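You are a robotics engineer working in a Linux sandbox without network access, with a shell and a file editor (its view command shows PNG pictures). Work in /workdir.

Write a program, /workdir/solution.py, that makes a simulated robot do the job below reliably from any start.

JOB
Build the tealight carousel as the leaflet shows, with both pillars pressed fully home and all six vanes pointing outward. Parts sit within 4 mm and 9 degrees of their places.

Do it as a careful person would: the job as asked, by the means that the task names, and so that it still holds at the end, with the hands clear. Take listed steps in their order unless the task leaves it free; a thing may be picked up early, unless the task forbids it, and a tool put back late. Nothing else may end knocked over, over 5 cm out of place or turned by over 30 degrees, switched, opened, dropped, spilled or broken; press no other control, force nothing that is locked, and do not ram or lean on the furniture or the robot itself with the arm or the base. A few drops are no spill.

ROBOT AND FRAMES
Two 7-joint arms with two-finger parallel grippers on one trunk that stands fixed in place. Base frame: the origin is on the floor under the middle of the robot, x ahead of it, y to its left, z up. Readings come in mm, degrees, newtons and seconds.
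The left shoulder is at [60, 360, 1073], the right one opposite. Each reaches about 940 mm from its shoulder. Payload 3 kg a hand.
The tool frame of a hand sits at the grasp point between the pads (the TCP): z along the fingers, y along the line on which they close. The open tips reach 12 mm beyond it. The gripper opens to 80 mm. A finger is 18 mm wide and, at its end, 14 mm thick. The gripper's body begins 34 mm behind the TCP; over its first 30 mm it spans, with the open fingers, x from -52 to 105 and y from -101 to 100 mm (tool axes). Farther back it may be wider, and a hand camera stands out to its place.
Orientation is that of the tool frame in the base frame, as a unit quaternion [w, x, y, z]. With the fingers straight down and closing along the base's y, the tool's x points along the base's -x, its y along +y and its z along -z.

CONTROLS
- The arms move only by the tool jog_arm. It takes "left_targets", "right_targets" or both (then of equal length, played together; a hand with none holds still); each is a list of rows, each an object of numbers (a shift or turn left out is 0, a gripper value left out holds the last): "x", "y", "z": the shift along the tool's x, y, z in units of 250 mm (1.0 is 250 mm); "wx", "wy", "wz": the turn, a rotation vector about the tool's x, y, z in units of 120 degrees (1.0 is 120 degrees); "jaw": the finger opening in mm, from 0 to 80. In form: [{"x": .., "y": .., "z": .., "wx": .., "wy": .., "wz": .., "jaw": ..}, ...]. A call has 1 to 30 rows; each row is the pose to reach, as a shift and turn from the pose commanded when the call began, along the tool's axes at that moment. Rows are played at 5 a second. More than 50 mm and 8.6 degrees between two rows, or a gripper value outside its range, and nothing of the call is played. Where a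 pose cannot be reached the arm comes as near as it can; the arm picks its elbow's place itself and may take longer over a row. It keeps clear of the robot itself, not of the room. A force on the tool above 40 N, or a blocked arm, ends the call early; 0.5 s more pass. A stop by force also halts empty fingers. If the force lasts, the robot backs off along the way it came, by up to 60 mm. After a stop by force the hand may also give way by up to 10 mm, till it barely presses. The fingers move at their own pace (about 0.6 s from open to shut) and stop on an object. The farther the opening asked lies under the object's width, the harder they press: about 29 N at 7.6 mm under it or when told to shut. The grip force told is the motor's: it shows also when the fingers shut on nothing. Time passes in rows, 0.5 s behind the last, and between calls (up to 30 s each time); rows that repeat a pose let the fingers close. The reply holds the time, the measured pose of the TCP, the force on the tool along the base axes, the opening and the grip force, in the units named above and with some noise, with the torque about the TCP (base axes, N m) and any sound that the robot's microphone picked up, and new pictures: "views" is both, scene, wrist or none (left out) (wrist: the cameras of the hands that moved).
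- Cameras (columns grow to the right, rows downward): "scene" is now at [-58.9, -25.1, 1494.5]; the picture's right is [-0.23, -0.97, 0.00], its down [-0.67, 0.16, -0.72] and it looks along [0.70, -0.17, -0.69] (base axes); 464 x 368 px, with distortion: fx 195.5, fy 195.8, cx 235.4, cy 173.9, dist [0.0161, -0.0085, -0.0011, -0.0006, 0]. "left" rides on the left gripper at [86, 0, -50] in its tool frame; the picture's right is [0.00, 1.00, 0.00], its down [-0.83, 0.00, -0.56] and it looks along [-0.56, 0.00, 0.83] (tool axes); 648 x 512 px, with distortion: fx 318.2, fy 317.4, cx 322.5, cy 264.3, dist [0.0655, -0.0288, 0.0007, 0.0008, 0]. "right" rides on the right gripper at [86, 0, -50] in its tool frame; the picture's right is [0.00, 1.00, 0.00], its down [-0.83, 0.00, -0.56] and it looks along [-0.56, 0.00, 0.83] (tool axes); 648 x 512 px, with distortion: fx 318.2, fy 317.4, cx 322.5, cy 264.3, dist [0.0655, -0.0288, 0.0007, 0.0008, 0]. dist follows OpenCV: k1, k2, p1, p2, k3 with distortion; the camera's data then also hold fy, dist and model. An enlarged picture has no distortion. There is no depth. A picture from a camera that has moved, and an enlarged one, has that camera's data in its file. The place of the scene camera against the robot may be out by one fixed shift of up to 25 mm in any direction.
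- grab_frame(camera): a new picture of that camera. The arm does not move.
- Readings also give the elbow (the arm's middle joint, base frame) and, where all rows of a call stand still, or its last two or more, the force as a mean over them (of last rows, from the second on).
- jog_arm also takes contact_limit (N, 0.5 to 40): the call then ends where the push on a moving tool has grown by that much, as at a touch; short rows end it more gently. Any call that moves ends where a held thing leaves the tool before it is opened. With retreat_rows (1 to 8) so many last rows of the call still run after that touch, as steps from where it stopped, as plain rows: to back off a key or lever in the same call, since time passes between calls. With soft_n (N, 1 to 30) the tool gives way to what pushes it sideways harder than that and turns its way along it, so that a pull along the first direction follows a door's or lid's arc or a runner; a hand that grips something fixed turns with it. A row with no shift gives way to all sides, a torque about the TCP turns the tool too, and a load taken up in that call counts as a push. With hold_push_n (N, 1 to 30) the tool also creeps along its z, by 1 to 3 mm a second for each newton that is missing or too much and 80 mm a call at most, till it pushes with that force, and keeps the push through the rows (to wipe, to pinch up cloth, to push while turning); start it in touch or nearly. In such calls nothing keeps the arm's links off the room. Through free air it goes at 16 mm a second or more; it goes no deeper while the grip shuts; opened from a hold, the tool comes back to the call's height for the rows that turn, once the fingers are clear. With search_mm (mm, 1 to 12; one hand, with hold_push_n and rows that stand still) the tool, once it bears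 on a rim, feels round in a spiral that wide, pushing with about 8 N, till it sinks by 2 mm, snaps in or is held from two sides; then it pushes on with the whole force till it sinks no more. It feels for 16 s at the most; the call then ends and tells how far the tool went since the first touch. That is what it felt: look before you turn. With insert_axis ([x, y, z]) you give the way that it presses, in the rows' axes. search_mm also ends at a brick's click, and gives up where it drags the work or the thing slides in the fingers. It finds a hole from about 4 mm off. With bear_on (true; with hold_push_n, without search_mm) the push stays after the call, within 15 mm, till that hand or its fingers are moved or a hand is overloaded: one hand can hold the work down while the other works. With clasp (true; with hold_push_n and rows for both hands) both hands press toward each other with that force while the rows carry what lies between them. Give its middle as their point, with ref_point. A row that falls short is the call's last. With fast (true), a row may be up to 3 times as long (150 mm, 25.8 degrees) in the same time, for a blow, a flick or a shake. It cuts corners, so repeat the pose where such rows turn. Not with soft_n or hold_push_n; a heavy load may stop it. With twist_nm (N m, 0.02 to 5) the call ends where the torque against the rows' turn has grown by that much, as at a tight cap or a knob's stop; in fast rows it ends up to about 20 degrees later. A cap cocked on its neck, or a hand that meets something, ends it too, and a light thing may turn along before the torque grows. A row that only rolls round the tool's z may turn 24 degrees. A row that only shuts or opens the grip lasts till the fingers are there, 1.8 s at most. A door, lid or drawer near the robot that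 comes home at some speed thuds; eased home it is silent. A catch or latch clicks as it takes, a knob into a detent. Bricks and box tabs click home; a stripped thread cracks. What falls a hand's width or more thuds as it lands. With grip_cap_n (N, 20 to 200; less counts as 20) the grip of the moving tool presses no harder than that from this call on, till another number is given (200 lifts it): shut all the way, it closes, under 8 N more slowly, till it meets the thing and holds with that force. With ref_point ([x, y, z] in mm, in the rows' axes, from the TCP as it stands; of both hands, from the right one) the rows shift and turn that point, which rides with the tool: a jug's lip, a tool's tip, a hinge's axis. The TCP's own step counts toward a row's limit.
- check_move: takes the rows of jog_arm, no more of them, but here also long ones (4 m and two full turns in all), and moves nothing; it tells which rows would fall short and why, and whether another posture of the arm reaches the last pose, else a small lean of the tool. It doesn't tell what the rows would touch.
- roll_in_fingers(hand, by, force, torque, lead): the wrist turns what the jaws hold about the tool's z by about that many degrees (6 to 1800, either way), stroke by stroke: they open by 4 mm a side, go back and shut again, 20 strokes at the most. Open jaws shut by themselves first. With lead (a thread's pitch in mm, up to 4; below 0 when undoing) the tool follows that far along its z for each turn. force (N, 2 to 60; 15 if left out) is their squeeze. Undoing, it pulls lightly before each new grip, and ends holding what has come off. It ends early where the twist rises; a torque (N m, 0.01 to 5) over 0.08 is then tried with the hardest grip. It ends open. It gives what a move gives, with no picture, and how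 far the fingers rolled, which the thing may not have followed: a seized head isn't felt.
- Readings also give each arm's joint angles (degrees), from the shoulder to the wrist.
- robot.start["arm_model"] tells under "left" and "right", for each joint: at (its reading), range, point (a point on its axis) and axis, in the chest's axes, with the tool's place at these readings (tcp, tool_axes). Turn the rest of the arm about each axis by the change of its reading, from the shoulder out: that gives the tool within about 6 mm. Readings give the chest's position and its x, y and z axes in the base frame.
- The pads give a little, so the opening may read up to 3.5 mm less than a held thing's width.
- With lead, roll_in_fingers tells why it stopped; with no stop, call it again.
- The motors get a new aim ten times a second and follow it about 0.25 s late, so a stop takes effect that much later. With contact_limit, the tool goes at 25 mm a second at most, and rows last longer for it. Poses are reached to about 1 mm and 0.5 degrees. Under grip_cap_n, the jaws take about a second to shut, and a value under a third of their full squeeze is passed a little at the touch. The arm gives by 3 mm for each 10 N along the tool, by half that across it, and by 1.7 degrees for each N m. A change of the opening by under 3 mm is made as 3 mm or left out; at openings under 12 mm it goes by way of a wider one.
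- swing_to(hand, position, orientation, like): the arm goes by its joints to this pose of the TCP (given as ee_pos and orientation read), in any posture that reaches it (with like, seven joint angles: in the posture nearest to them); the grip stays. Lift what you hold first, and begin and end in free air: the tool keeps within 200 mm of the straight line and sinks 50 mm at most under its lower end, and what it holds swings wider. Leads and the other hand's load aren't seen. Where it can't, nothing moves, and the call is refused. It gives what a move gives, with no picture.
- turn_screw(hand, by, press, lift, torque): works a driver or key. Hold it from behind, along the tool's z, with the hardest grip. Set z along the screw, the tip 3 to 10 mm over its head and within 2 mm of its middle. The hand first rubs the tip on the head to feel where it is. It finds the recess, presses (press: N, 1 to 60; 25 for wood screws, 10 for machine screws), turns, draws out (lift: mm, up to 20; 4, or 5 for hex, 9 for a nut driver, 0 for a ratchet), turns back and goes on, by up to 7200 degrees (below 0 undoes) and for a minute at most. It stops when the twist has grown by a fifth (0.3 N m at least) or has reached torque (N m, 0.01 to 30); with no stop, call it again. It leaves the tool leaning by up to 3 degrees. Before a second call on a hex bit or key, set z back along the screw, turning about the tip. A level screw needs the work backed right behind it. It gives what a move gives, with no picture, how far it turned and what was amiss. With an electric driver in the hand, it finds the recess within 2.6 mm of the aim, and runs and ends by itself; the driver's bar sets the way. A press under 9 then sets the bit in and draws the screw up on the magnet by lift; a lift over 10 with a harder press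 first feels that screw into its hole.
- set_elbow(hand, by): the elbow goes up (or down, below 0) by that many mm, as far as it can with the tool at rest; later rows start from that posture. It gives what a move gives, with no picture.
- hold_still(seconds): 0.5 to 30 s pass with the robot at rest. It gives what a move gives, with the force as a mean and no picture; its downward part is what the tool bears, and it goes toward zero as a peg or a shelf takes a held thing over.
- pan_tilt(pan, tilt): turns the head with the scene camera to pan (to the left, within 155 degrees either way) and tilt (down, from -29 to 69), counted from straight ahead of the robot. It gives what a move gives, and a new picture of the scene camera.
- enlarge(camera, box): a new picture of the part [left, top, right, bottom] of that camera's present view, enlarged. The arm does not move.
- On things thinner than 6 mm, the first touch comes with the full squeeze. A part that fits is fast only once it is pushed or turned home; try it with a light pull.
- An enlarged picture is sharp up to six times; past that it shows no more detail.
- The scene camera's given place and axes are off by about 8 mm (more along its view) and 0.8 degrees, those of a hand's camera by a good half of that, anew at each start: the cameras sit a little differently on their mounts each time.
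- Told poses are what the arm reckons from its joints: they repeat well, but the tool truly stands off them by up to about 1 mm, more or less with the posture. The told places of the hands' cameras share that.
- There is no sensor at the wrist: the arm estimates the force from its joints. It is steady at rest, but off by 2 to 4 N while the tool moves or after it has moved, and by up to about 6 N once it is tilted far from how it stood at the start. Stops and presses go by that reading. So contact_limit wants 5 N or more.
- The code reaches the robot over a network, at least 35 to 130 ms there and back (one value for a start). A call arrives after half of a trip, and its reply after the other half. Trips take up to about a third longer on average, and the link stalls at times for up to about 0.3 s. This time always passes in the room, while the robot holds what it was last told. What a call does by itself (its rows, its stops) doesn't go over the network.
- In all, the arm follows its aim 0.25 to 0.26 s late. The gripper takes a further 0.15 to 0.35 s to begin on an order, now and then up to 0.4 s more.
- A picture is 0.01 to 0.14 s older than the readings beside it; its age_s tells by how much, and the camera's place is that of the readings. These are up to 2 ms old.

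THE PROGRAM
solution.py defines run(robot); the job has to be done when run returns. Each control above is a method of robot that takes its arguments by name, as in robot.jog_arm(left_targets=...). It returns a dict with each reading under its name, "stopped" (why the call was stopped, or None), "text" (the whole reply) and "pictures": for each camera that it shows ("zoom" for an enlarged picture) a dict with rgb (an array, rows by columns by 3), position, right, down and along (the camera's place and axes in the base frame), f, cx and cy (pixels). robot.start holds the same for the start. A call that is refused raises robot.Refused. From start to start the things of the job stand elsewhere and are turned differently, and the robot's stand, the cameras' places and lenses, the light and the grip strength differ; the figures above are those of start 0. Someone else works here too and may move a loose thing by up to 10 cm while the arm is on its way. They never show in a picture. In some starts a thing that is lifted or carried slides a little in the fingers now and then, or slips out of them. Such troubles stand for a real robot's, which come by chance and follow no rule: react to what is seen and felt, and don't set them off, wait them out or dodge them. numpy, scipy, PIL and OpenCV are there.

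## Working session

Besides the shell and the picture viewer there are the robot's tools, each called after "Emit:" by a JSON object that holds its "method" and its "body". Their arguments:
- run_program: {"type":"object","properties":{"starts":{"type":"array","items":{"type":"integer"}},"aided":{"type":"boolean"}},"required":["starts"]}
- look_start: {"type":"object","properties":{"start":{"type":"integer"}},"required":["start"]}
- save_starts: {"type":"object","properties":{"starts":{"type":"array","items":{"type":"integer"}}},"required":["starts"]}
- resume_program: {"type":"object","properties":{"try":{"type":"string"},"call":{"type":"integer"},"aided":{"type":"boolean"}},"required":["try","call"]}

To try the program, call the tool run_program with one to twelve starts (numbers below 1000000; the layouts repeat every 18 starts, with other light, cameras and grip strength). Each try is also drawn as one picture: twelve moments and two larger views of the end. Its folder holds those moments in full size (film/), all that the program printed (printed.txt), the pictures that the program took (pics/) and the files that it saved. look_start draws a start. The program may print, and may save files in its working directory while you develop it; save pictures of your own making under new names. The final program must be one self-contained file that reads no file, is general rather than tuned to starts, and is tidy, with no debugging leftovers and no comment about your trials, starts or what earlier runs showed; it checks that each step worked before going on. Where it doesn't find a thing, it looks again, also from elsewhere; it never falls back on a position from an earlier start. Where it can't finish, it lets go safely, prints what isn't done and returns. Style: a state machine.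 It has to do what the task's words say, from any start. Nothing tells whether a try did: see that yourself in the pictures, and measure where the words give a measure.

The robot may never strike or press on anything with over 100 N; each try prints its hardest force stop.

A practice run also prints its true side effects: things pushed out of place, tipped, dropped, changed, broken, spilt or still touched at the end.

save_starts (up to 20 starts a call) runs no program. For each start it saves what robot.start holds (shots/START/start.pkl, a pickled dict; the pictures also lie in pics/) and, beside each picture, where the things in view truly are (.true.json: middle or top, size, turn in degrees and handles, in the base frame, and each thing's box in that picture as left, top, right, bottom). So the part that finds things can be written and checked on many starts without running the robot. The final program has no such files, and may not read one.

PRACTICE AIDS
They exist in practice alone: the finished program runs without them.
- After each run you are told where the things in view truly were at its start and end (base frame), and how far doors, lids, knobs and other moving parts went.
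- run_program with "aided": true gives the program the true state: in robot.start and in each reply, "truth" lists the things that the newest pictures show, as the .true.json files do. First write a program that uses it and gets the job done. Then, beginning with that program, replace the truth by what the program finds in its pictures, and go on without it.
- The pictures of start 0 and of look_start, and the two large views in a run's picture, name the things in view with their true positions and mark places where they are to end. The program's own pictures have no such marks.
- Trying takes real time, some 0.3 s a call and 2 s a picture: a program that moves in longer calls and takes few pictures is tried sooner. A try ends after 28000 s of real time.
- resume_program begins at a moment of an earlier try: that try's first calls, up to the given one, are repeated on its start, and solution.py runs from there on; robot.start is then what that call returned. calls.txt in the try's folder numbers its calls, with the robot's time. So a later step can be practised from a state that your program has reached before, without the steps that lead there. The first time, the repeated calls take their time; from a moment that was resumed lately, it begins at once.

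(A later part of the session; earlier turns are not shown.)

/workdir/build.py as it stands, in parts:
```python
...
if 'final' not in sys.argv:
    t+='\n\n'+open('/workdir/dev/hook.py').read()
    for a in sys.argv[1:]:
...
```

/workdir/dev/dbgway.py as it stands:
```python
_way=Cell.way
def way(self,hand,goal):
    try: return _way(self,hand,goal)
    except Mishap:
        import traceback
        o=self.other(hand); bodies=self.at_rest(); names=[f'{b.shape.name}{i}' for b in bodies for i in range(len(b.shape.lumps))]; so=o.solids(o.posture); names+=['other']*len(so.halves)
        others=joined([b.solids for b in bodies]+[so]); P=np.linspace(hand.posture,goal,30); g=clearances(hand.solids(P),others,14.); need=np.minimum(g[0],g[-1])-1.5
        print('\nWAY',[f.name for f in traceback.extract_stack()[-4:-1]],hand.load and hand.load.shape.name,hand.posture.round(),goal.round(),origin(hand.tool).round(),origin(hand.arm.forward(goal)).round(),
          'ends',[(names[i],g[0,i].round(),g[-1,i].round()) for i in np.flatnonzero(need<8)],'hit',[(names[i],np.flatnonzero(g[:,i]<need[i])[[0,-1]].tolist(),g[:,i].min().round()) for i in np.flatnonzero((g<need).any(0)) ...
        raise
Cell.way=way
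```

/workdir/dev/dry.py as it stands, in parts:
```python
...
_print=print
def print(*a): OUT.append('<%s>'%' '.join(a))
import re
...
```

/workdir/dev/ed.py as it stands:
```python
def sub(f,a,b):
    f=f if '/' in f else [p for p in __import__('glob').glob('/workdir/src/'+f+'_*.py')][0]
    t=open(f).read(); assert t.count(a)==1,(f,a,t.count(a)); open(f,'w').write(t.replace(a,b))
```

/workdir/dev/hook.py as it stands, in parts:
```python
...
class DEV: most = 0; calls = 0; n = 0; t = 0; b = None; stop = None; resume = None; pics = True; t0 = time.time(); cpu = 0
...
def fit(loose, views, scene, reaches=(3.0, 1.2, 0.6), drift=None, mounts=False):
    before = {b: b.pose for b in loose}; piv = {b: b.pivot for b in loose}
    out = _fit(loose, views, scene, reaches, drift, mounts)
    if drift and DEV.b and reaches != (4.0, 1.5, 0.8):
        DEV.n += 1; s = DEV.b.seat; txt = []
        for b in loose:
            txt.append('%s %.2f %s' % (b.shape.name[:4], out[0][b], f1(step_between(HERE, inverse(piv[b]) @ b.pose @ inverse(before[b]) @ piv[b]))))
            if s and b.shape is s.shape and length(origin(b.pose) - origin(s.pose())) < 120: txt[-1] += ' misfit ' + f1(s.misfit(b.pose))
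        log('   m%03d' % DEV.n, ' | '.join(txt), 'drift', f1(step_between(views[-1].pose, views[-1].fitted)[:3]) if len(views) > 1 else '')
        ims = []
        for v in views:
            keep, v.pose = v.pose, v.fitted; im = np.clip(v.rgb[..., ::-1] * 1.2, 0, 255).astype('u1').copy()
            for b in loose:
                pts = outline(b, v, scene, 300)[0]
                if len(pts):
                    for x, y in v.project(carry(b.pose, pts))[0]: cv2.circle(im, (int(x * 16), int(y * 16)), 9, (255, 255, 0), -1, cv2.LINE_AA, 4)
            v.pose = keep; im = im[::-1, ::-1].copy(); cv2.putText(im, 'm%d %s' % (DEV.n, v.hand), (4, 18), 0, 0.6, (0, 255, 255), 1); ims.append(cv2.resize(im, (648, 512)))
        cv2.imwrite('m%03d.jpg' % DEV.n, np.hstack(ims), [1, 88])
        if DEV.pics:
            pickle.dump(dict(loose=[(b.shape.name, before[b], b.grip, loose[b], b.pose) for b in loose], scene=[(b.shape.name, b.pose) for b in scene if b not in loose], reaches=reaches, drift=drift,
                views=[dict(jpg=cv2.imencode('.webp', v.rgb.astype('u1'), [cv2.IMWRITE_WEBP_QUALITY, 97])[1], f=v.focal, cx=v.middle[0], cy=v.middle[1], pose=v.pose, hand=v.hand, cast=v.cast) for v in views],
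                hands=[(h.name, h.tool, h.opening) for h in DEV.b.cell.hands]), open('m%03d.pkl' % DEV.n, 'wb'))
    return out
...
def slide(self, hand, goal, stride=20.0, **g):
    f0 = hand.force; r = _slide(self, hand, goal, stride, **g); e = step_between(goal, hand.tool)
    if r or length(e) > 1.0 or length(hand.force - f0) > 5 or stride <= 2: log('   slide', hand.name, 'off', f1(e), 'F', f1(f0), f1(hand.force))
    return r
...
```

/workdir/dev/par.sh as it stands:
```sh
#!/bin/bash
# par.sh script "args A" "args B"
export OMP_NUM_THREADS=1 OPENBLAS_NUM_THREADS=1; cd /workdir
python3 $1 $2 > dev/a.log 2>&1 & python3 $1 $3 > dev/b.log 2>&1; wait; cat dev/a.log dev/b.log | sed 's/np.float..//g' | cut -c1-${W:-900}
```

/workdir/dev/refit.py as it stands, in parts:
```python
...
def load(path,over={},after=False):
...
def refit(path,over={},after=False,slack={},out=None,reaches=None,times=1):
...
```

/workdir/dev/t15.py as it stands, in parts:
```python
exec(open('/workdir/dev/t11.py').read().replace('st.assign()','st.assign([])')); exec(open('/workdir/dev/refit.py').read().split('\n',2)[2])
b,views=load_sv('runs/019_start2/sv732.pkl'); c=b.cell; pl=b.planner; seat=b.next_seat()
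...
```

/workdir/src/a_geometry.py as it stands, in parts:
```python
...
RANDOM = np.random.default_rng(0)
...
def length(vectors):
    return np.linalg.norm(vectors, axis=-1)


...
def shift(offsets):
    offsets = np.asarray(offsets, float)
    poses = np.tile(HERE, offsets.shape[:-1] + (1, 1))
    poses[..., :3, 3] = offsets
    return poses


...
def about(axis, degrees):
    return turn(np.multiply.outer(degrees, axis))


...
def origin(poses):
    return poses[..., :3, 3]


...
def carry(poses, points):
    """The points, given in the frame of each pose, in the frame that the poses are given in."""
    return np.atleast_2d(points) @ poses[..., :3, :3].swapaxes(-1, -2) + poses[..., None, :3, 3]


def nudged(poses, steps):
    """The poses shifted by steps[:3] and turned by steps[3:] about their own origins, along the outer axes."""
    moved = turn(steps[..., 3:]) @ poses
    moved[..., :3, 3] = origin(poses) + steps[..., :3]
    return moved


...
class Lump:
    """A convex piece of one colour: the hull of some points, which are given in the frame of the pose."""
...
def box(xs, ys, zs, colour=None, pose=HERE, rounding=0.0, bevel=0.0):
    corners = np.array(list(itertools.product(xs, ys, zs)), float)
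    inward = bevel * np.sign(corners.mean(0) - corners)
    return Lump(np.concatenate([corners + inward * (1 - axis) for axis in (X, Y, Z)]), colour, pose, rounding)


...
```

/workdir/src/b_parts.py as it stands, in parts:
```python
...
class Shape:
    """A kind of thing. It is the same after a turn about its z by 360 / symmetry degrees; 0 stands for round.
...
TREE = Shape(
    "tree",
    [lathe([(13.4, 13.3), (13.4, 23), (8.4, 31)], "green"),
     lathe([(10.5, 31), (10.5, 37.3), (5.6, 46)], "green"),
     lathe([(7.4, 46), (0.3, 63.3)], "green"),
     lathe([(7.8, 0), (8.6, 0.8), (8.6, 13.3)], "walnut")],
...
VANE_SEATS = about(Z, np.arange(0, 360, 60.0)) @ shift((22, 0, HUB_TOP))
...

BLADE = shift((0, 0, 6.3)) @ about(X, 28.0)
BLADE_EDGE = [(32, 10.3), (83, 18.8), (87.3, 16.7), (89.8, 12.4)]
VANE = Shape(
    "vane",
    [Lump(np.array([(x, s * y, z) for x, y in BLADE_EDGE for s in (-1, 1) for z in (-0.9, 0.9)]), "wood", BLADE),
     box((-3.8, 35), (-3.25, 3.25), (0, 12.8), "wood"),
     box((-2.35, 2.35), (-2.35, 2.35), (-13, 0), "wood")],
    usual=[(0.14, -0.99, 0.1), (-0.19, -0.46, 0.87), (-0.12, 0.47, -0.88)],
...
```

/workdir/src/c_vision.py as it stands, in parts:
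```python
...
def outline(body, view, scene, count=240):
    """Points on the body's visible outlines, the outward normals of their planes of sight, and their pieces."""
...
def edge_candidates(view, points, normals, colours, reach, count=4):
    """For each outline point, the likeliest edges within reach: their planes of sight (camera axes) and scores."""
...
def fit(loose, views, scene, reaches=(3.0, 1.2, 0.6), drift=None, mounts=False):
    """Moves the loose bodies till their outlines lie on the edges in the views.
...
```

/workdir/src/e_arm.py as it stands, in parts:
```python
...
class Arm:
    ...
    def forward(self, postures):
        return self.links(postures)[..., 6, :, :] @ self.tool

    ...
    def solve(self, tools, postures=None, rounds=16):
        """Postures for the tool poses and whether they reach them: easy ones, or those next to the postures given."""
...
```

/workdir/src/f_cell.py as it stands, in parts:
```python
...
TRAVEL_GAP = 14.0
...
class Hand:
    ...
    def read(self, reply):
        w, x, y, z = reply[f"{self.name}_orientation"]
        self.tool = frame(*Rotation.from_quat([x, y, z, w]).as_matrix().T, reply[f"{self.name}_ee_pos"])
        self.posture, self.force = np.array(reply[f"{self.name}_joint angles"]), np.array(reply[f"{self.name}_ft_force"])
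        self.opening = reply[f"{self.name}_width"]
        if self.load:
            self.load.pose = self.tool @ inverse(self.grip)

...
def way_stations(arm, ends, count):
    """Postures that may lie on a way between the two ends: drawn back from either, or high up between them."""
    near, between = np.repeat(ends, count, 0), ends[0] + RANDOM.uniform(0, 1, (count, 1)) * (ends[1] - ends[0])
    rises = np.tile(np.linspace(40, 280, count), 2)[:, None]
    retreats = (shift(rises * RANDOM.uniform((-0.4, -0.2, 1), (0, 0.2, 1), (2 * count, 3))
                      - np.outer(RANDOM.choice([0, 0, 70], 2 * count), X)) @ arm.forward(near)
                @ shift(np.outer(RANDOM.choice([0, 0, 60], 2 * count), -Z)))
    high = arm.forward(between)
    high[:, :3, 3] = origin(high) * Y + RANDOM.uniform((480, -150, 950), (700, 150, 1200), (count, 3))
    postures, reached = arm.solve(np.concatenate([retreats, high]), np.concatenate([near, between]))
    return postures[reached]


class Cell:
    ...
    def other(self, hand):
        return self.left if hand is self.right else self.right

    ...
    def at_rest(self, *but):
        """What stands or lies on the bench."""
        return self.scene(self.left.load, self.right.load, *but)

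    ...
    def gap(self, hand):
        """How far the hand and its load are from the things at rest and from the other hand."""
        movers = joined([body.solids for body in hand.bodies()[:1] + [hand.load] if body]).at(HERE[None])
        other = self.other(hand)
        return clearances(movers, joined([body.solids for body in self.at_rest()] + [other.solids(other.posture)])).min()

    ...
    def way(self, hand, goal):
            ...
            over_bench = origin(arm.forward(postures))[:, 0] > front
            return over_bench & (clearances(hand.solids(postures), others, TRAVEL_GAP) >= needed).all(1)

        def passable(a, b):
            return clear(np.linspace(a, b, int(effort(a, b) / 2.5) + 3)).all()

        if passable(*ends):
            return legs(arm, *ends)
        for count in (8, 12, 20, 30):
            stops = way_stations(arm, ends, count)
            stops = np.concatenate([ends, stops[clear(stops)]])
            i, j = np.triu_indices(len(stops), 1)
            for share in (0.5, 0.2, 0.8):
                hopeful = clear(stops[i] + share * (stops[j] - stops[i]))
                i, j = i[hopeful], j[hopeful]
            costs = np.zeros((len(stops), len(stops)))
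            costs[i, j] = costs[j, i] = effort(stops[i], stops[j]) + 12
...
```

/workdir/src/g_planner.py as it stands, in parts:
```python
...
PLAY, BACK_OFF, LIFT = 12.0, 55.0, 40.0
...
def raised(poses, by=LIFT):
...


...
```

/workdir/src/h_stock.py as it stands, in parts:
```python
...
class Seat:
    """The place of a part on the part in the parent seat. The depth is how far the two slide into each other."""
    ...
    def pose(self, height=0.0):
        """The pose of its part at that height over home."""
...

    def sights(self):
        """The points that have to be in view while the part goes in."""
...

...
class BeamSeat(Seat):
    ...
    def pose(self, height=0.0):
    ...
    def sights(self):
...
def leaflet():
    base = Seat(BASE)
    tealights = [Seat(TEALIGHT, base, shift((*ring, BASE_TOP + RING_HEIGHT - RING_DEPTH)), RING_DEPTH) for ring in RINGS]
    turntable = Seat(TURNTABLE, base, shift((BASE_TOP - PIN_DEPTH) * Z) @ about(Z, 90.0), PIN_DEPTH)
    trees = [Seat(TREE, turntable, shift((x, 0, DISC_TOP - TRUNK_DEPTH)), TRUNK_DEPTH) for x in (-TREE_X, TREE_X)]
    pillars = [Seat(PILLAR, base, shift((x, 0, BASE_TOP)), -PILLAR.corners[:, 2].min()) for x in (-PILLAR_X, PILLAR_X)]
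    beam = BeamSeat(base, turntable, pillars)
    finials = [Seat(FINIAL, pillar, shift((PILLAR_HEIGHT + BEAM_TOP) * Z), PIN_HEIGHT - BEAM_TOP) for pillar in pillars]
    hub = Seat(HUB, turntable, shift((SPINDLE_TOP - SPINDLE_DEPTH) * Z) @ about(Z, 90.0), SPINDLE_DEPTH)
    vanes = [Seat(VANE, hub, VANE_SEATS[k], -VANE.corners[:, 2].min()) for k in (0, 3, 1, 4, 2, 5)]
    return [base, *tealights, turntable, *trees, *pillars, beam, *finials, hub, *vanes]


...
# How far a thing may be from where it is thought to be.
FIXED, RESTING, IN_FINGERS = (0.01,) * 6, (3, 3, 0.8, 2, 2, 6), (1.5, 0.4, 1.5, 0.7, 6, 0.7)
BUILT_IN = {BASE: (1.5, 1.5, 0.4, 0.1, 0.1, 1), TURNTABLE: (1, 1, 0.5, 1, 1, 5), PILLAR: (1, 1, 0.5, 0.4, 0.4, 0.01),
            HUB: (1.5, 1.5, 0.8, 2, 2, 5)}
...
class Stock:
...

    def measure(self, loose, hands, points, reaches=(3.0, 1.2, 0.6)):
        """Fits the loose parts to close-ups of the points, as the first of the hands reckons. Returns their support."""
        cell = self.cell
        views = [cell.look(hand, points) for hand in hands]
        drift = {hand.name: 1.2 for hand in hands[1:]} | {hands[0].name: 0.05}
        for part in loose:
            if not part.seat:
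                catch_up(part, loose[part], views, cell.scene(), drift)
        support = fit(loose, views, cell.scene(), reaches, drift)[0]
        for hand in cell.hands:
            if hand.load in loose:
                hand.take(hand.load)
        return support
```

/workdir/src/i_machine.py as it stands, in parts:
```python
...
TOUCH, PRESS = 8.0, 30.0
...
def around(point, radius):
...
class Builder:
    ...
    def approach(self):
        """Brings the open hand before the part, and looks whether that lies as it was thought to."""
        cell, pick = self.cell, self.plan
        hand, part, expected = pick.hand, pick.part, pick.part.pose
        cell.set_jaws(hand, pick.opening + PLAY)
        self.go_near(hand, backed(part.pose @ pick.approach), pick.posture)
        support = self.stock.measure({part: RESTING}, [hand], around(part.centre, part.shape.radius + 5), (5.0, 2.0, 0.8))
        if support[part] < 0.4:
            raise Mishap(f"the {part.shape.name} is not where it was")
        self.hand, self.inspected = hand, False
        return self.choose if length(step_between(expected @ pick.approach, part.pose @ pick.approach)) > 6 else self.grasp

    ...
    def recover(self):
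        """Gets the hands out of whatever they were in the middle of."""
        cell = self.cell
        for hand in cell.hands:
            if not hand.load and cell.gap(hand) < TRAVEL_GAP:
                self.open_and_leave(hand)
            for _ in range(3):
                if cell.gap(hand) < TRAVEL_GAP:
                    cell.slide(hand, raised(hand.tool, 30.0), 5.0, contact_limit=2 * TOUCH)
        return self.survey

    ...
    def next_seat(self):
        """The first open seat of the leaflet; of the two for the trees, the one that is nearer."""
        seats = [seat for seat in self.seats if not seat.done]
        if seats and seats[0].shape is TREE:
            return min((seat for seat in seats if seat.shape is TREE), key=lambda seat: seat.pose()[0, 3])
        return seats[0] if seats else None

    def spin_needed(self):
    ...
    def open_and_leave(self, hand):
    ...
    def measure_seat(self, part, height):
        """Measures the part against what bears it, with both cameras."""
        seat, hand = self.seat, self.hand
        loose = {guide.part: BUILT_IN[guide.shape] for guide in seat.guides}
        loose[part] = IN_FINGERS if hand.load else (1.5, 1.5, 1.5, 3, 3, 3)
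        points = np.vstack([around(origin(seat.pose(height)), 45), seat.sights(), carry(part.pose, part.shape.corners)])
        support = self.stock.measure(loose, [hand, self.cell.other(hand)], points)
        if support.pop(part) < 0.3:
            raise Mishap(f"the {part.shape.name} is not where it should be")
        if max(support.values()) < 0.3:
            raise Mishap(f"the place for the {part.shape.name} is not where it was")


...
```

```bash
cd /workdir && cat > dev/t16.py <<'E'
exec(open('dev/refit.py').read())
def mk(p):
    B=shift((0,0,p['bz']))@about(X,p['tw'])
    E=[(p['root'],p['rw']),(p['x1'],p['w1']),(87.3+p['dx'],16.7+p['w1']-18.8),(89.8+p['dx'],12.4+p['w1']-18.8)]
    return Shape('vane',[Lump(np.array([(x,s*y,z) for x,y in E for s in(-1,1) for z in(-0.9,0.9)]),'wood',B),box((p['s0'],p['s1']),(-p['sw'],p['sw']),(0,p['sh']),'wood'),box((-2.35,2.35),(-2.35,2.35),(-p['peg'],0),'wood')])
P=dict(bz=6.3,tw=28.,root=32.,rw=10.3,x1=83.,w1=18.8,dx=0.,s0=-3.8,s1=35.,sw=3.25,sh=12.8,peg=13.)
D=[load('runs/019_start2/m%03d.pkl'%i,after=True) for i in (85,86,87,90,91,92,95,97,101,103,106,107,108,109,110)]
def score(p):
    S=mk(p); tot=0
    for loose,views,scene,d in D:
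        b=[b for b in loose if b.shape.name=='vane'][0]; b.shape=S; keep=b.pose
        fit({b:(1,1,1,2,2,2)},views,scene,(1.5,0.7),d['drift'])
        for v in views:
            k,v.pose=v.pose,v.fitted
            pts,n,o=outline(b,v,scene)
            if len(pts)>5:
                w=carry(b.pose,pts); pl,sc=edge_candidates(v,w,n@b.pose[:3,:3].T,S.colours[o],1.0); e=(pl*((w-origin(v.pose))@v.pose[:3,:3])[:,None]).sum(-1)
                tot+=(np.minimum(sc/0.3,1)*np.exp(-(e/0.25)**2)).max(1).mean()
            v.pose=k
        b.pose=keep
    return tot
best=score(P); print(best)
for it,st in enumerate((1.5,0.7,0.3)):
    for k in P:
        u=st*{'sw':0.15,'sh':0.3,'bz':0.3,'w1':0.3,'rw':0.4,'s0':0.4,'dx':0.4}.get(k,1)
        for sg in(-1,1):
            moved=False
            while True:
                q=dict(P); q[k]+=sg*u; s=score(q)
                if s>best+0.01: best,P,moved=s,q,True
                else: break
            if moved: break
    print(round(best,2),{k:round(v,2) for k,v in P.items()},flush=True)
E
time python3 dev/t16.py
```

```text
16.836731388480256
17.78 {'bz': 6.3, 'tw': 28.0, 'root': 30.5, 'rw': 10.3, 'x1': 83.0, 'w1': 18.8, 'dx': 0.0, 's0': -3.8, 's1': 32.0, 'sw': 3.48, 'sh': 12.35, 'peg': 13.0}
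17.92 {'bz': 6.3, 'tw': 28.0, 'root': 30.5, 'rw': 10.3, 'x1': 83.0, 'w1': 18.59, 'dx': 0.0, 's0': -3.8, 's1': 31.3, 'sw': 3.48, 'sh': 12.56, 'peg': 13.0}
18.28 {'bz': 6.21, 'tw': 28.0, 'root': 30.5, 'rw': 10.3, 'x1': 82.4, 'w1': 18.59, 'dx': -0.12, 's0': -3.68, 's1': 31.6, 'sw': 3.43, 'sh': 12.56, 'peg': 13.0}
real	0m31.472s
user	0m30.698s
sys	0m0.215s
```

```bash
cd /workdir && sed -i 's/^def print(\*a): OUT/def print(*a,**k): OUT/' dev/dry.py && time PRE=dev/dbgway.py python3 dev/dry.py 1 | sed 's/np.float..//g' | cut -c1-2500
```

```text
Traceback (most recent call last):
  File "<string>", line 3, in way
  File "/workdir/src/f_cell.py", line 271, in way
    raise NoWay(f"no free way for the {hand.name} arm")
NoWay: no free way for the right arm

During handling of the above exception, another exception occurred:

Traceback (most recent call last):
  File "/workdir/dev/dry.py", line 63, in <module>
    OUT.clear(); G.update(s=s,legs=0); T0=time.time(); b=G['b']=Builder(R(pickle.load(open(f'shots/{s}/start.pkl','rb')))); b.run()
                                                                                                                            ~~~~~^^
  File "/workdir/src/i_machine.py", line 30, in run
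    state = state()
  File "/workdir/dev/dry.py", line 54, in g
    r=f(b)
  File "/workdir/src/i_machine.py", line 157, in insert
    self.go_near(hand, tool_at(seat.depth + HOVER), move.posture)
    ~~~~~~~~~~~~^^^^^^^^^^^^^^^^^^^^^^^^^^^^^^^^^^^^^^^^^^^^^^^^^
  File "/workdir/src/i_machine.py", line 283, in go_near
    self.cell.travel(hand, hand.arm.solve(tool[None], posture[None])[0][0], posture)
    ~~~~~~~~~~~~~~~~^^^^^^^^^^^^^^^^^^^^^^^^^^^^^^^^^^^^^^^^^^^^^^^^^^^^^^^^^^^^^^^^
  File "/workdir/src/f_cell.py", line 198, in travel
    stops = self.way(hand, posture)
  File "<string>", line 8, in way
  File "/workdir/dev/dry.py", line 60, in print
    def print(*a,**k): OUT.append('<%s>'%' '.join(a))
                                         ~~~~~~~~^^^
TypeError: sequence item 1: expected str instance, list found

real	0m25.154s
user	0m24.824s
sys	0m0.169s
```

```bash
cd /workdir && python3 - <<'E'
exec(open('dev/ed.py').read())
sub('b',"BLADE = shift((0, 0, 6.3)) @ about(X, 28.0)\nBLADE_EDGE = [(32, 10.3), (83, 18.8), (87.3, 16.7), (89.8, 12.4)]","BLADE = shift((0, 0, 6.25)) @ about(X, 28.0)\nBLADE_EDGE = [(30.5, 10.3), (82.5, 18.6), (87.2, 16.5), (89.7, 12.2)]")
sub('b',"box((-3.8, 35), (-3.25, 3.25), (0, 12.8), \"wood\")","box((-3.7, 31.7), (-3.4, 3.4), (0, 12.6), \"wood\")")
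sub('/workdir/dev/dry.py',"' '.join(a))","' '.join(map(str,a)))")
E
time PRE=dev/dbgway.py python3 dev/dry.py 1 | sed 's/np.float..//g' | cut -c1-3500
```

```text
1 44s legs124 
  |te:R4.7(890,-103,761|34°)pt1 w38 r-8 t0 |tr:L3.8(787,103,781|0°)pt0 w21 r0 t0 put_6.0 |tr:R1.5 spin 
  |va:R5.3(923,-436,764|36°)pt28 w6 r4 t-18 <
WAY ['approach', 'go_near', 'travel'] None [  8.  41.   1.  71.   5.  55. -21.] [  -2.   63.   -5.   72.  -22.   11. -103.] [ 839. -230. 1018.] [ 893. -426.  809.] ends [('vane0', (14.0), (9.0))] hit [('beam0', [14, 18], (-10.0)), ('pillar0', [16, 17], (4.0)), ('pillar2', [15, 18], (-1.0)), ('pillar3', [13, 17], (-9.0)), ('turntable2', [9, 10], (5.0)), ('hub0', [5, 13], (-12.0)), ('hub1', [3, 11], (-8.0)), ('finial0', [12, 18], (-18.0)), ('vane0', [9, 28], (-48.0)), ('vane1', [7, 23], (-15.0)), ('vane2', [9, 12], (-6.0))]> <
WAY ['insert', 'go_near', 'travel'] vane [  -4.   71.   -2.   57.  -20.   18. -108.] [ 6. 44. -2. 63. 10. 73. 94.] [ 923. -436.  804.] [ 816. -277. 1007.] ends [('vane0', (7.0), (14.0))] hit [('beam0', [8, 13], (-10.0)), ('pillar0', [8, 12], (5.0)), ('pillar2', [8, 12], (0.0)), ('pillar3', [9, 12], (-1.0)), ('hub0', [4, 27], (3.0)), ('finial0', [8, 13], (-11.0)), ('vane0', [1, 20], (-42.0)), ('vane1', [2, 21], (-13.0)), ('vane2', [6, 9], (8.0))]> <
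WAY ['insert', 'go_near', 'travel'] vane [  -4.   71.   -2.   57.  -20.   18. -108.] [ 6. 44. -2. 63. 10. 73. 94.] [ 923. -436.  804.] [ 816. -277. 1007.] ends [('vane0', (7.0), (14.0))] hit [('beam0', [8, 13], (-10.0)), ('pillar0', [8, 12], (5.0)), ('pillar2', [8, 12], (0.0)), ('pillar3', [9, 12], (-1.0)), ('hub0', [4, 27], (3.0)), ('finial0', [8, 13], (-11.0)), ('vane0', [1, 20], (-42.0)), ('vane1', [2, 21], (-13.0)), ('vane2', [6, 9], (8.0))]> <While in state 'insert': no free way for the right arm.> !recover:wr-vane-20.2 <
WAY ['survey', 'try_travel', 'travel'] vane [  -5.   66.   -1.   61.  -20.   19. -108.] [ 17.  11.   2. 108.  -0.  61.  20.] [ 923. -436.  834.] [ 630. -160. 1050.] ends [('vane0', (-20.0), (14.0))] hit [('beam0', [7, 9], (-3.0)), ('pillar2', [8, 8], (7.0)), ('pillar3', [8, 9], (1.0)), ('turntable2', [15, 17], (9.0)), ('hub0', [11, 19], (-7.0)), ('hub1', [13, 19], (-11.0)), ('finial0', [7, 10], (-13.0)), ('vane0', [12, 16], (-1.0)), ('vane1', [12, 17], (-4.0)), ('vane2', [14, 14], (9.0)), ('vane0', [1, 12], (-45.0)), ('vane1', [1, 19], (-14.0)), ('vane2', [12, 18], (2.0))]> <
WAY ['survey', 'try_travel', 'travel'] vane [  -5.   66.   -1.   61.  -20.   19. -108.] [ 17.  11.   2. 108.  -0.  61.  20.] [ 923. -436.  834.] [ 630. -160. 1050.] ends [('vane0', (-20.0), (14.0))] hit [('beam0', [7, 9], (-3.0)), ('pillar2', [8, 8], (7.0)), ('pillar3', [8, 9], (1.0)), ('turntable2', [15, 17], (9.0)), ('hub0', [11, 19], (-7.0)), ('hub1', [13, 19], (-11.0)), ('finial0', [7, 10], (-13.0)), ('vane0', [12, 16], (-1.0)), ('vane1', [12, 17], (-4.0)), ('vane2', [14, 14], (9.0)), ('vane0', [1, 12], (-45.0)), ('vane1', [1, 19], (-14.0)), ('vane2', [12, 18], (2.0))]> <
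WAY ['survey', 'try_travel', 'travel'] vane [  -5.   66.   -1.   61.  -20.   19. -108.] [ -1.   5.  -1. 115.   0.  60.  -2.] [ 923. -436.  834.] [ 630. -380. 1050.] ends [('vane0', (-20.0), (14.0))] hit [('vane0', [1, 2], (-26.0)), ('vane1', [1, 2], (9.0))]> <
WAY ['survey', 'try_travel', 'travel'] vane [  -5.   66.   -1.   61.  -20.   19. -108.] [ -1.   5.  -1. 115.   0.  60.  -2.] [ 923. -436.  834.] [ 630. -380. 1050.] ends [('vane0', (-20.0), (14.0))] hit [('vane0', [1, 2], (-26.0)), ('vane1', [1, 2], (9.0))]> <
WAY ['insert', 'go_near', 'travel'] vane [  -5.   66.   -1.   61.  -20.   19. -108.] [ 6. 44. -2. 63. 10. 73. 94.] [ 923. -436.  834.] [ 816. -277. 1007.] ends [('vane0', (-20.0), (14.0))] hit [('beam0', [8, 12], (-6.0)), ('pillar0', [11, 11], (10.0)), ('pillar2', [8, 12], (4.0)), ('pillar3', [9, 12], (3.0)), ('finial0', [8, 13], (-7.0)), ('vane0', [1, 7], (-36.0)), ('vane1', [1, 10], (-8.0))]> <
WAY ['insert', 'go_near', 'travel'] vane [  -5.   66.   -1.   61.  -20.   19. -108.] [ 6. 44. -2. 63. 10. 73. 94.] [ 923. -436.  834.] [ 816. -277. 1007.] ends [('vane0', (-20.0), (14.0))] hit [('beam0', [8, 12], (-6.0)), ('pillar0', [11, 11], (10.0)), ('pillar2', [8, 12], (4.0)), ('pillar3', [9, 12], (3.0)), ('finial0', [8, 13], (-7.0)), ('vane0', [1, 7], (-36.0)), ('vane1', [1, 10], (-8.0))]> <While in state 'insert': no free way for the right arm.> <
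WAY ['survey', 'try_travel', 'travel'] vane [  -5.   66.   -1.   61.  -20.   19. -108.] [ 17.  11.   2. 108.  -0.  61.  20.] [ 923. -436.  834.] [ 630. -160. 1050.] ends [('vane0', (-20.0), (14.0))] hit [('beam0', [7, 9], (-3.0)), ('pillar2', [8, 8], (7.0)), ('pillar3', [8, 9], (1.0)), ('turntable2', [15, 17], (9.0)), ('hub0', [11, 19], (-7.0)), ('hub1', [13, 19], (-11.0)), ('finial0', [7, 10], (-13.0)), ('vane0', [12, 16], (-1.0)), ('vane1', [12, 17], (-4.0)), ('vane2', [14, 14], (9.0)), ('vane0', [1, 12], (-45.0)), ('vane1', [1, 19], (-14.0)), ('vane2', [12, 18], (2.0))]> <
WAY ['survey', 'try_travel', 'travel'] vane [  -5.   66.   -1.   61.  -20.   19. -108.] [ 17.  11.   2. 108.  -0.  61.  20.] [ 923. -436.  834.] [ 630. -160. 1050.] ends [('vane0', (-20.0), (14.0))] hit [('beam0', [7, 9], (-3.0)), ('pillar2', [8, 8], (7.0)), ('pillar3', [8, 9], (1.0)), ('turntable2', [15, 17], (9.0)), ('hub0', [11, 19], (-7.0)), ('hub1', [13, 19], (-11.0)), ('finial0', [7, 10], (-13.0)), ('vane0', [12, 16], (-1.0)), ('vane1', [12, 17], (-4.0)), ('vane2', [14, 14], (9.0)), ('vane0', [1, 12], (-45.0)), ('vane1', [1, 19], (-14.0)), ('vane2', [12, 18], (2.0))]> <
WAY ['survey', 'try_travel', 'travel'] vane [  -5.   66.   -1.   61.  -20.   19. -108.] [ -1.   5.  -1. 115.   0.  60.  -2.] [ 923. -436.  834.] [ 630. -380. 1050.] ends [('vane0', (-20.0), (14.0))] hit [('vane0', [1, 2], (-26.0)), ('vane1', [1, 2], (9.0))]> <
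WAY ['survey', 'try_travel', 'travel'] vane [  -5.   66.   -1.   61.  -20.   19. -108.] [ -1.   5.  -1. 115.   0.  60.  -2.] [ 923. -436.  834.] [ 630. -380. 1050.] ends [('vane0', (-20.0), (14.0))] hit [('vane0', [1, 2], (-26.0)), ('vane1', [1, 2], (9.0))]> <
WAY ['insert', 'go_near', 'travel'] vane [  -5.   66.   -1.   61.  -20.   19. -108.] [ 6. 44. -2. 63. 10. 73. 94.] [ 923. -436.  834.] [ 816. -277. 1007.] ends [('vane0', (-20.0), (14.0))] hit [('beam0', [8, 12], (-6.0)), ('pillar0', [11, 11], (10.0)), ('pillar2', [8, 12], (4.0)), ('pillar3', [9, 12], (3.0)), ('finial0', [8, 13], (-7.0)), ('vane0', [1, 7], (-36.0)), ('vane1', [1, 10], (-8.0))]> <
WAY ['insert', 'go_near', 'travel'] vane [  -5.   66.   -1.   61.  -20.   19. -108.] [ 6. 44. -2. 63. 10. 73. 94.] [ 923. -436.  834.] [ 816. -277. 1007.] ends [('vane0', (-20.0), (14.0))] hit [('beam0', [8, 12], (-6.0)), ('pillar0', [11, 11], (10.0)), ('pillar2', [8, 12], (4.0)), ('pillar3', [9, 12], (3.0)), ('finial0', [8, 13], (-7.0)), ('vane0', [1, 7], (-36.0)), ('vane1', [1, 10], (-8.0))]> <While in state 'insert': no free way for the right arm.>
real	0m44.974s
user	0m44.733s
sys	0m0.207s
```

```bash
cd /workdir && python3 - <<'E'
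exec(open('dev/ed.py').read())
sub('f','''    """Postures that may lie on a way between the two ends: drawn back from either, or high up between them."""
    near, between = np.repeat(ends, count, 0), ends[0] + RANDOM.uniform(0, 1, (count, 1)) * (ends[1] - ends[0])
    rises = np.tile(np.linspace(40, 280, count), 2)[:, None]
    retreats = (shift(rises * RANDOM.uniform((-0.4, -0.2, 1), (0, 0.2, 1), (2 * count, 3))
                      - np.outer(RANDOM.choice([0, 0, 70], 2 * count), X)) @ arm.forward(near)
                @ shift(np.outer(RANDOM.choice([0, 0, 60], 2 * count), -Z)))
    high = arm.forward(between)
    high[:, :3, 3] = origin(high) * Y + RANDOM.uniform((480, -150, 950), (700, 150, 1200), (count, 3))
    postures, reached = arm.solve(np.concatenate([retreats, high]), np.concatenate([near, between]))
    return postures[reached]
''','''    """Postures that may lie on a way between the two ends: above or beside either, or high up between them."""
    near, between = np.repeat(ends, count, 0), ends[0] + RANDOM.uniform(0, 1, (count, 1)) * (ends[1] - ends[0])
    rises = np.tile(np.linspace(40, 280, count), 2)[:, None]
    above = (shift(rises * RANDOM.uniform((-0.4, -0.2, 1), (0, 0.2, 1), (2 * count, 3))
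                   - np.outer(RANDOM.choice([0, 0, 70], 2 * count), X)) @ arm.forward(near)
             @ shift(np.outer(RANDOM.choice([0, 0, 60], 2 * count), -Z)))
    beside = nudged(arm.forward(near), RANDOM.uniform(-1, 1, (2 * count, 6)) * (80, 110, 40, 12, 12, 12)
                    + (-50, 0, 40, 0, 0, 0))
    high = arm.forward(between)
    high[:, :3, 3] = origin(high) * Y + RANDOM.uniform((480, -150, 950), (700, 150, 1200), (count, 3))
    postures, reached = arm.solve(np.concatenate([above, beside, high]), np.concatenate([near, near, between]))
    return postures[reached]
''')
sub('f',"for count in (8, 12, 20, 30):","for count in (6, 10, 16, 24):")
sub('i','''            if not hand.load and cell.gap(hand) < TRAVEL_GAP:
                self.open_and_leave(hand)
            for _ in range(3):
                if cell.gap(hand) < TRAVEL_GAP:
                    cell.slide(hand, raised(hand.tool, 30.0), 5.0, contact_limit=2 * TOUCH)
''','''            if not hand.load and cell.gap(hand) < PLAY / 2 + 2:
                self.open_and_leave(hand)
            for _ in range(4):
                if cell.gap(hand) < PLAY / 2:
                    cell.slide(hand, raised(hand.tool, 20.0), 5.0, contact_limit=2 * TOUCH)
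''')
sub('i','''        """The first open seat of the leaflet; of the two for the trees, the one that is nearer."""
        seats = [seat for seat in self.seats if not seat.done]
        if seats and seats[0].shape is TREE:
            return min((seat for seat in seats if seat.shape is TREE), key=lambda seat: seat.pose()[0, 3])
        return seats[0] if seats else None
''','''        """An open seat of the leaflet's first unfinished step.

        Of the trees' seats it is the nearer one, of the vanes' the one that least overhangs the way to the loose vanes.
        """
        seats = [seat for seat in self.seats if not seat.done]
        seats = [seat for seat in seats if seat.shape is seats[0].shape]
        spots = [part.centre - 60 * X for part in self.cell.at_rest() if part.shape is VANE and not part.seat]

        def drawback(seat):
            if seat.shape is VANE:
                return sum(np.exp(-length((carry(seat.pose(), 80 * X)[0] - spot)[:2]) / 60) for spot in spots)
            return seat.pose()[0, 3] if seat.shape is TREE else 0

        return min(seats, key=drawback, default=None)
''')
sub('h',"vanes = [Seat(VANE, hub, VANE_SEATS[k], -VANE.corners[:, 2].min()) for k in (0, 3, 1, 4, 2, 5)]","vanes = [Seat(VANE, hub, place, -VANE.corners[:, 2].min()) for place in VANE_SEATS]")
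sub('i','''        loose[part] = IN_FINGERS if hand.load else (1.5, 1.5, 1.5, 3, 3, 3)
        points = np.vstack([around(origin(seat.pose(height)), 45), seat.sights(), carry(part.pose, part.shape.corners)])
        support = self.stock.measure(loose, [hand, self.cell.other(hand)], points)
''','''        loose[part], reach = (IN_FINGERS, 3.0) if hand.load else (LET_GO, 5.0)
        points = np.vstack([around(origin(seat.pose(height)), 45), seat.sights(), carry(part.pose, part.shape.corners)])
        support = self.stock.measure(loose, [hand, self.cell.other(hand)], points, reach)
''')
sub('h','''FIXED, RESTING, IN_FINGERS = (0.01,) * 6, (3, 3, 0.8, 2, 2, 6), (1.5, 0.4, 1.5, 0.7, 6, 0.7)
''','''FIXED, RESTING, LET_GO = (0.01,) * 6, (3, 3, 0.8, 2, 2, 6), (1.5, 1.5, 1.5, 4, 4, 4)
IN_FINGERS = (1.5, 0.4, 1.5, 0.7, 6, 0.7)
''')
sub('h',"def measure(self, loose, hands, points, reaches=(3.0, 1.2, 0.6)):","def measure(self, loose, hands, points, reach=3.0):")
sub('h',"support = fit(loose, views, cell.scene(), reaches, drift)[0]","support = fit(loose, views, cell.scene(), np.geomspace(reach, 0.6, 3), drift)[0]")
sub('i',"around(part.centre, part.shape.radius + 5), (5.0, 2.0, 0.8))","around(part.centre, part.shape.radius + 5), 5.0)")
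sub('/workdir/dev/hook.py',"if drift and DEV.b and reaches != (4.0, 1.5, 0.8):","if drift and DEV.b and not isinstance(reaches, tuple):")
E
time W=1500 dev/par.sh dev/dry.py "1 6 7 8 9 10 11" "12 13 14 15 16 17"
```

```text
1 28s legs145 
  |te:R4.7(890,-103,761|34°)pt1 w38 r-8 t0 |tr:L3.8(787,103,781|0°)pt0 w21 r0 t0 put_6.0 |tr:R1.5 spin |va:R3.8(923,-436,764|32°)pt28 w6 r1 t-7 <The carousel is built.>
6 8s legs52 |tr:R2.2 spin <While in state 'choose': there is no way to get at a tree.> <While in state 'choose': there is no way to get at a tree.> <While in state 'choose': there is no way to get at a tree.>
7 25s legs145 
  |te:L4.8(817,62,760|15°)pt1 w38 r4 t0 put_6.3 |tr:R1.9 spin |fi:R2.9(636,-604,754|17°)pt0 w18 r0 t0 
  |va:R15.7(868,-557,754|23°)pt83 w12 r-22 t35 hand9.1 hand5.0 
  |va:R9.9(786,-499,755|1°)pt82 w12 r-7 t9 hand9.3 hand5.1 <The carousel is built.>
8 23s legs135 |tr:R2.7(782,50,780|22°)pt0 w21 r12 t0 spin 
  |va:R5.3(878,-428,776|18°)pt3 w6 r12 t0 
  |va:R9.2(747,-543,755|4°)pt83 w12 r6 t3 hand9.0 hand4.9 <The carousel is built.>
9 28s legs143 |tr:R1.5 spin 
  |hu:L6.6(877,64,770|47°)pt0 w16 r-11 t0 inse4.2 |va:R3.1(889,-478,776|11°)pt3 w6 r11 t0 
  |va:R9.8(810,-563,755|17°)pt83 w12 r-9 t7 hand9.1 hand4.9 
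  |va:R9.2(550,-344,756|3°)pt82 w12 r3 t1 hand9.1 hand5.0 |va:R0.9 spin <The carousel is built.>
10 27s legs152 
  |tu:L5.9(928,50,891|62°)pt0 w5 r0 t0 hand4.9 |tr:R3.8(807,49,779|41°)pt0 w21 r17 t0 spin 
  |va:R13.7(891,-557,758|34°)pt83 w1 r8 t35 hand7.4 inse2.7 
  |va:R9.3(634,-550,755|10°)pt82 w12 r-5 t1 hand9.2 hand5.0 
  |va:R9.3(835,-504,755|1°)pt84 w12 r-4 t0 hand9.5 hand5.1 <The carousel is built.>
11 7s legs26 <While in state 'choose': there is no way to get at a tealight.> <While in state 'choose': there is no way to get at a tealight.> <While in state 'choose': there is no way to get at a tealight.>
12 16s legs68 |tu:L1.8 inse4.0 spin |tr:L2.8(777,71,779|35°)pt0 w21 r-1 t0 put_6.6 |tr:R1.4 spin <While in state 'press': there is no way to get at the top of the pillar.> <While in state 'press': there is no way to get at the top of the pillar.> <While in state 'press': there is no way to get at the top of the pillar.>
13 30s legs141 
  |te:L4.3(792,78,760|17°)pt0 w38 r0 t0 put_6.5 |tr:R2.4 spin 
  |va:R11.7(905,-547,754|30°)pt84 w12 r-11 t7 hand9.1 hand4.9 
  |va:R9.1(655,-325,754|0°)pt83 w12 r-6 t0 hand9.3 hand5.0 <The carousel is built.>
14 24s legs150 |te:L3.7(760,58,760|1°)pt1 w38 r0 t0 put_6.4 |tr:R1.9 spin |va:R2.9(878,-431,777|9°)pt3 w6 r-7 t0 
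  |va:R10.5(691,-571,754|8°)pt82 w12 r-4 t20 hand9.6 hand5.2 
  |va:R9.2(827,-502,756|3°)pt83 w12 r-4 t0 hand9.4 hand5.1 <The carousel is built.>
15 42s legs176 |te:R3.2(864,-28,759|46°)pt1 w38 r-1 t0 
  |tu:L5.6(878,115,935|23°)pt0 w5 r0 t0 hand6.0 inse4.2 spin |tr:R2.2 spin 
  |va:R4.1(880,-367,780|11°)pt3 w6 r-5 t0 put_8.0 
  |va:R9.3(594,-503,755|1°)pt83 w12 r-6 t-1 hand9.2 hand5.0 
  |va:R9.1(560,-285,755|0°)pt82 w12 r6 t1 hand9.0 hand4.9 
  |va:R9.2(784,-449,755|1°)pt83 w12 r-5 t0 hand9.4 hand5.1 
  |va:R4.2(669,-419,755|14°)pt82 w12 r-6 t0 hand10.0 hand5.5 |va:R3.8(545,-175,755|7°)pt83 w12 r-8 t6 <The carousel is built.>
16 38s legs153 
  |tr:L4.6(811,73,781|10°)pt0 w21 r0 t0 put_6.1 |tr:R1.4 spin 
  |va:R15.0(775,-564,760|25°)pt83 w1 r-11 t-35 hand9.1 put_8.0 
  |va:R9.1(660,-241,755|1°)pt83 w12 r6 t-3 hand9.0 hand5.0 
  |va:R9.1(610,-516,755|1°)pt83 w12 r5 t-3 hand9.0 hand4.8 
  |va:L9.0(562,-292,759|25°)pt82 w1 r-21 t12 hand4.9 <While in state 'choose': there is no way to get at a vane.> <While in state 'choose': there is no way to get at a vane.> <While in state 'choose': there is no way to get at a vane.>
17 29s legs137 |tr:R3.3(883,-64,778|56°)pt0 w21 r4 t0 <While in state 'approach': no free way for the right arm.> |tr:R3.3(885,-63,780|35°)pt0 w21 r-13 t0 spin 
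  |va:R10.5(683,-365,759|12°)pt84 w1 r-22 t-4 hand7.7 inse2.7 
  |va:R9.6(573,-385,755|5°)pt83 w12 r4 t-6 hand9.1 hand5.0 |va:R3.0(889,-478,776|10°)pt3 w6 r10 t0 <The carousel is built.>
real	3m3.234s
user	5m27.493s
sys	0m1.479s
```

```bash
cd /workdir && cat dev/t11.py dev/t15.py | cut -c1-260; python3 - <<'E'
import pickle,numpy as np
np.set_printoptions(precision=0,suppress=True)
for s in (6,11,12,16):
    lay=pickle.load(open(f'dev/lay{s}.pkl','rb'))
    print(s,'; '.join('%s(%d,%d,%d)y%d t%d'%(n[:3],*p[:3,3],np.degrees(np.arctan2(p[1,0],p[0,0])),np.degrees(np.arccos(np.clip(p[2,2],-1,1)))) for n,p in lay))
E
```

```text
exec(open('/workdir/dev/lib.py').read())
SH={S.name:S for S in list(KIT)+[RACKS]}
class R: pass
def mk(s):
    r=R(); r.start=pickle.load(open(f'shots/{s}/start.pkl','rb')); cell=Cell(r); seats=leaflet(); st=Stock(cell,seats); pl=Planner(cell)
    lay=pickle.load(open(f'dev/lay{s}.pkl','rb')); a=origin(lay[0][1]).copy(); a[0]=795; a[2]=740
    cell.fixtures=[Body(S,shift(a)) for S in (RACKS,BENCH,SURROUNDINGS)]; cell.top=740; cell.parts=[Body(SH[n],p) for n,p in lay[1:]]; st.assign()
    return cell,seats,pl
MOV=['pad','fing','root']*2+['palm','nub','link7','pilot','cam','stalk','upper','elbow','fore','fore2','wr','wr2']
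def why(cell,part,hands='lr',n=3,sel=lambda w:w>0):
    G=GRASPS[part.shape]; g0=G.every(G.spins); rolls,idx=(v.ravel() for v in np.meshgrid((0,6,-6,12,-12,20,-20),np.arange(len(g0))))
    tools=part.pose@g0[idx]@shift(7*Z)@about(X,rolls)@shift(-7*Z); w=np.repeat(G.widths,len(G.spins))[idx]; k=(tools[:,2,2]<0.1)&sel(w); tools,w,rolls,idx=tools[k],(w+abs(rolls)/2.5)[k],rolls[k],idx[k]//len(G.spins)
    bodies=cell.at_rest(part); names=[f'{b.shape.name}{i}' for b in bodies for i in range(len(b.shape.lumps))]; others=joined([b.solids for b in bodies])
    for h in cell.hands:
        if h.name[0] not in hands: continue
        q,ok=h.arm.solve(tools); k=np.flatnonzero(ok); T=tools[k]; q=q[k]
        if not len(k): print(part.shape.name,h.name,'no ik',h.arm.may_reach(tools).sum()); continue
        g=clearances(h.solids(q,w[k]+PLAY),others); q2,ok2=h.arm.solve(backed(T),q,6); q3,ok3=h.arm.solve(raised(T),q,6)
        gs=np.array([g,clearances(h.solids(q2,w[k]+PLAY),others)-4,clearances(h.solids(q3,w[k]+PLAY),others)-2]); gg=gs.min(0)
        print(part.shape.name,part.centre.round(),h.name,'may',h.arm.may_reach(tools).sum(),'ik',len(k),(ok2&ok3).sum(),'free',(g.min(1)>1).sum(),(gg.min(1)>1).sum())
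        for i in np.argsort(-gg.min(1))[:n]:
            j=gg[i].argmin(); st=gs[:,i,j].argmin(); m=h.solids([q,q2,q3][st][i],w[k][i]+PLAY); mm=clearances(Solids(others.poses[None,j:j+1],others.halves[j:j+1],others.roundings[j:j+1]),m)[0].argmin()
            print('    g',idx[k][i],'w',w[k][i].round(1),'r',rolls[k][i],'z',T[i,:3,2],'gap',gg[i].min().round(1),names[j],MOV[mm],'stage',st,ok2[i],ok3[i],q[i].round())
def at(cell,x,y): return min(cell.parts,key=lambda p:length(p.centre[:2]-(x,y)))
exec(open('/workdir/dev/t11.py').read().replace('st.assign()','st.assign([])')); exec(open('/workdir/dev/refit.py').read().split('\n',2)[2])
b,views=load_sv('runs/019_start2/sv732.pkl'); c=b.cell; pl=b.planner; seat=b.next_seat()
part=[p for p in c.parts if not p.seat][0]
held,lying=pl.outlook(VANE,seat.pose(),38); print(held[c.right].min(),held[c.left].min(),lying)
def show(p): 
    if p.hand: print('%.1f'%p.cost,p.hand.name,f1(origin(part.pose@p.approach)),f1((part.pose@p.approach)[:3,2]*100),p.width,f1(rotvec(inverse(p.grip)@p.approach)))
    else: print('none')
for i in range(2): show(pl.best_pick([part],held))
why(c,part,'r',6)
c.parts=[p for p in c.parts if p.shape is not VANE or p is part]
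for i in range(2): show(pl.best_pick([part],held))
why(c,part,'r',6)
6 rac(795,-26,740)y0 t0; bas(810,-263,740)y88 t0; bea(595,-241,739)y-88 t0; pil(690,-25,763)y-88 t0; pil(750,-26,763)y68 t0; tur(857,-56,740)y-146 t28; hub(612,33,739)y-173 t0; tea(599,111,740)y-179 t0; tea(667,-266,740)y73 t0; tea(646,-79,740)y-84 t0; tea(649,-195,740)y151 t0; fin(562,-49,739)y28 t0; fin(737,-104,740)y163 t0; tre(908,100,740)y-91 t0; tre(748,67,740)y-60 t0; van(797,-609,744)y54 t83; van(597,-347,744)y-29 t82; van(678,-467,744)y-103 t82; van(891,-498,763)y94 t3; van(723,-411,764)y-90 t3; van(620,-411,764)y-90 t3
11 rac(794,-25,740)y0 t0; bas(799,-245,740)y-89 t0; bea(600,-245,739)y-89 t0; pil(689,-25,763)y98 t0; pil(749,-25,763)y81 t0; tur(864,-25,741)y179 t0; hub(708,-97,739)y-179 t0; tea(573,-52,740)y126 t0; tea(655,-325,740)y145 t1; tea(880,81,740)y14 t0; tea(658,-172,740)y27 t0; fin(554,-321,740)y-1 t0; fin(809,-378,740)y98 t0; tre(641,73,740)y147 t0; tre(638,-54,740)y166 t0; van(713,-584,744)y3 t84; van(613,-464,743)y-107 t82; van(828,-410,764)y-90 t3; van(776,-410,764)y-90 t3; van(724,-410,764)y-90 t3; van(892,-497,763)y96 t3
12 rac(795,24,740)y0 t0; bas(823,-162,740)y89 t0; bea(589,-196,739)y-85 t0; pil(750,25,763)y-66 t0; pil(690,24,763)y-87 t0; tur(922,89,740)y-10 t29; hub(662,107,739)y151 t0; tea(580,137,740)y159 t0; tea(668,-125,741)y179 t0; tea(769,-23,740)y158 t1; tea(625,-18,740)y22 t0; fin(729,-296,740)y78 t0; fin(617,-525,739)y100 t1; tre(609,40,740)y-25 t0; tre(778,67,740)y123 t0; van(561,-322,743)y74 t82; van(881,-360,763)y-90 t3; van(672,-360,764)y-90 t2; van(724,-360,764)y-90 t2; van(620,-360,764)y-90 t2; van(785,-496,743)y71 t83
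16 rac(795,-24,739)y0 t0; bas(805,-273,739)y91 t0; bea(587,-252,739)y-84 t0; pil(690,-24,763)y97 t0; pil(750,-24,763)y84 t0; tur(864,-24,741)y179 t0; hub(603,75,739)y-153 t0; tea(774,-115,740)y100 t1; tea(591,-87,739)y80 t1; tea(688,-123,739)y-62 t1; tea(718,80,740)y-93 t0; fin(630,-7,739)y113 t0; fin(673,-473,738)y136 t0; tre(568,7,739)y-24 t0; tre(811,72,740)y-121 t0; van(660,-259,743)y69 t83; van(775,-410,763)y-90 t3; van(563,-366,743)y85 t82; van(845,-566,743)y174 t83; van(619,-532,743)y100 t83; van(910,-473,743)y-83 t84
```

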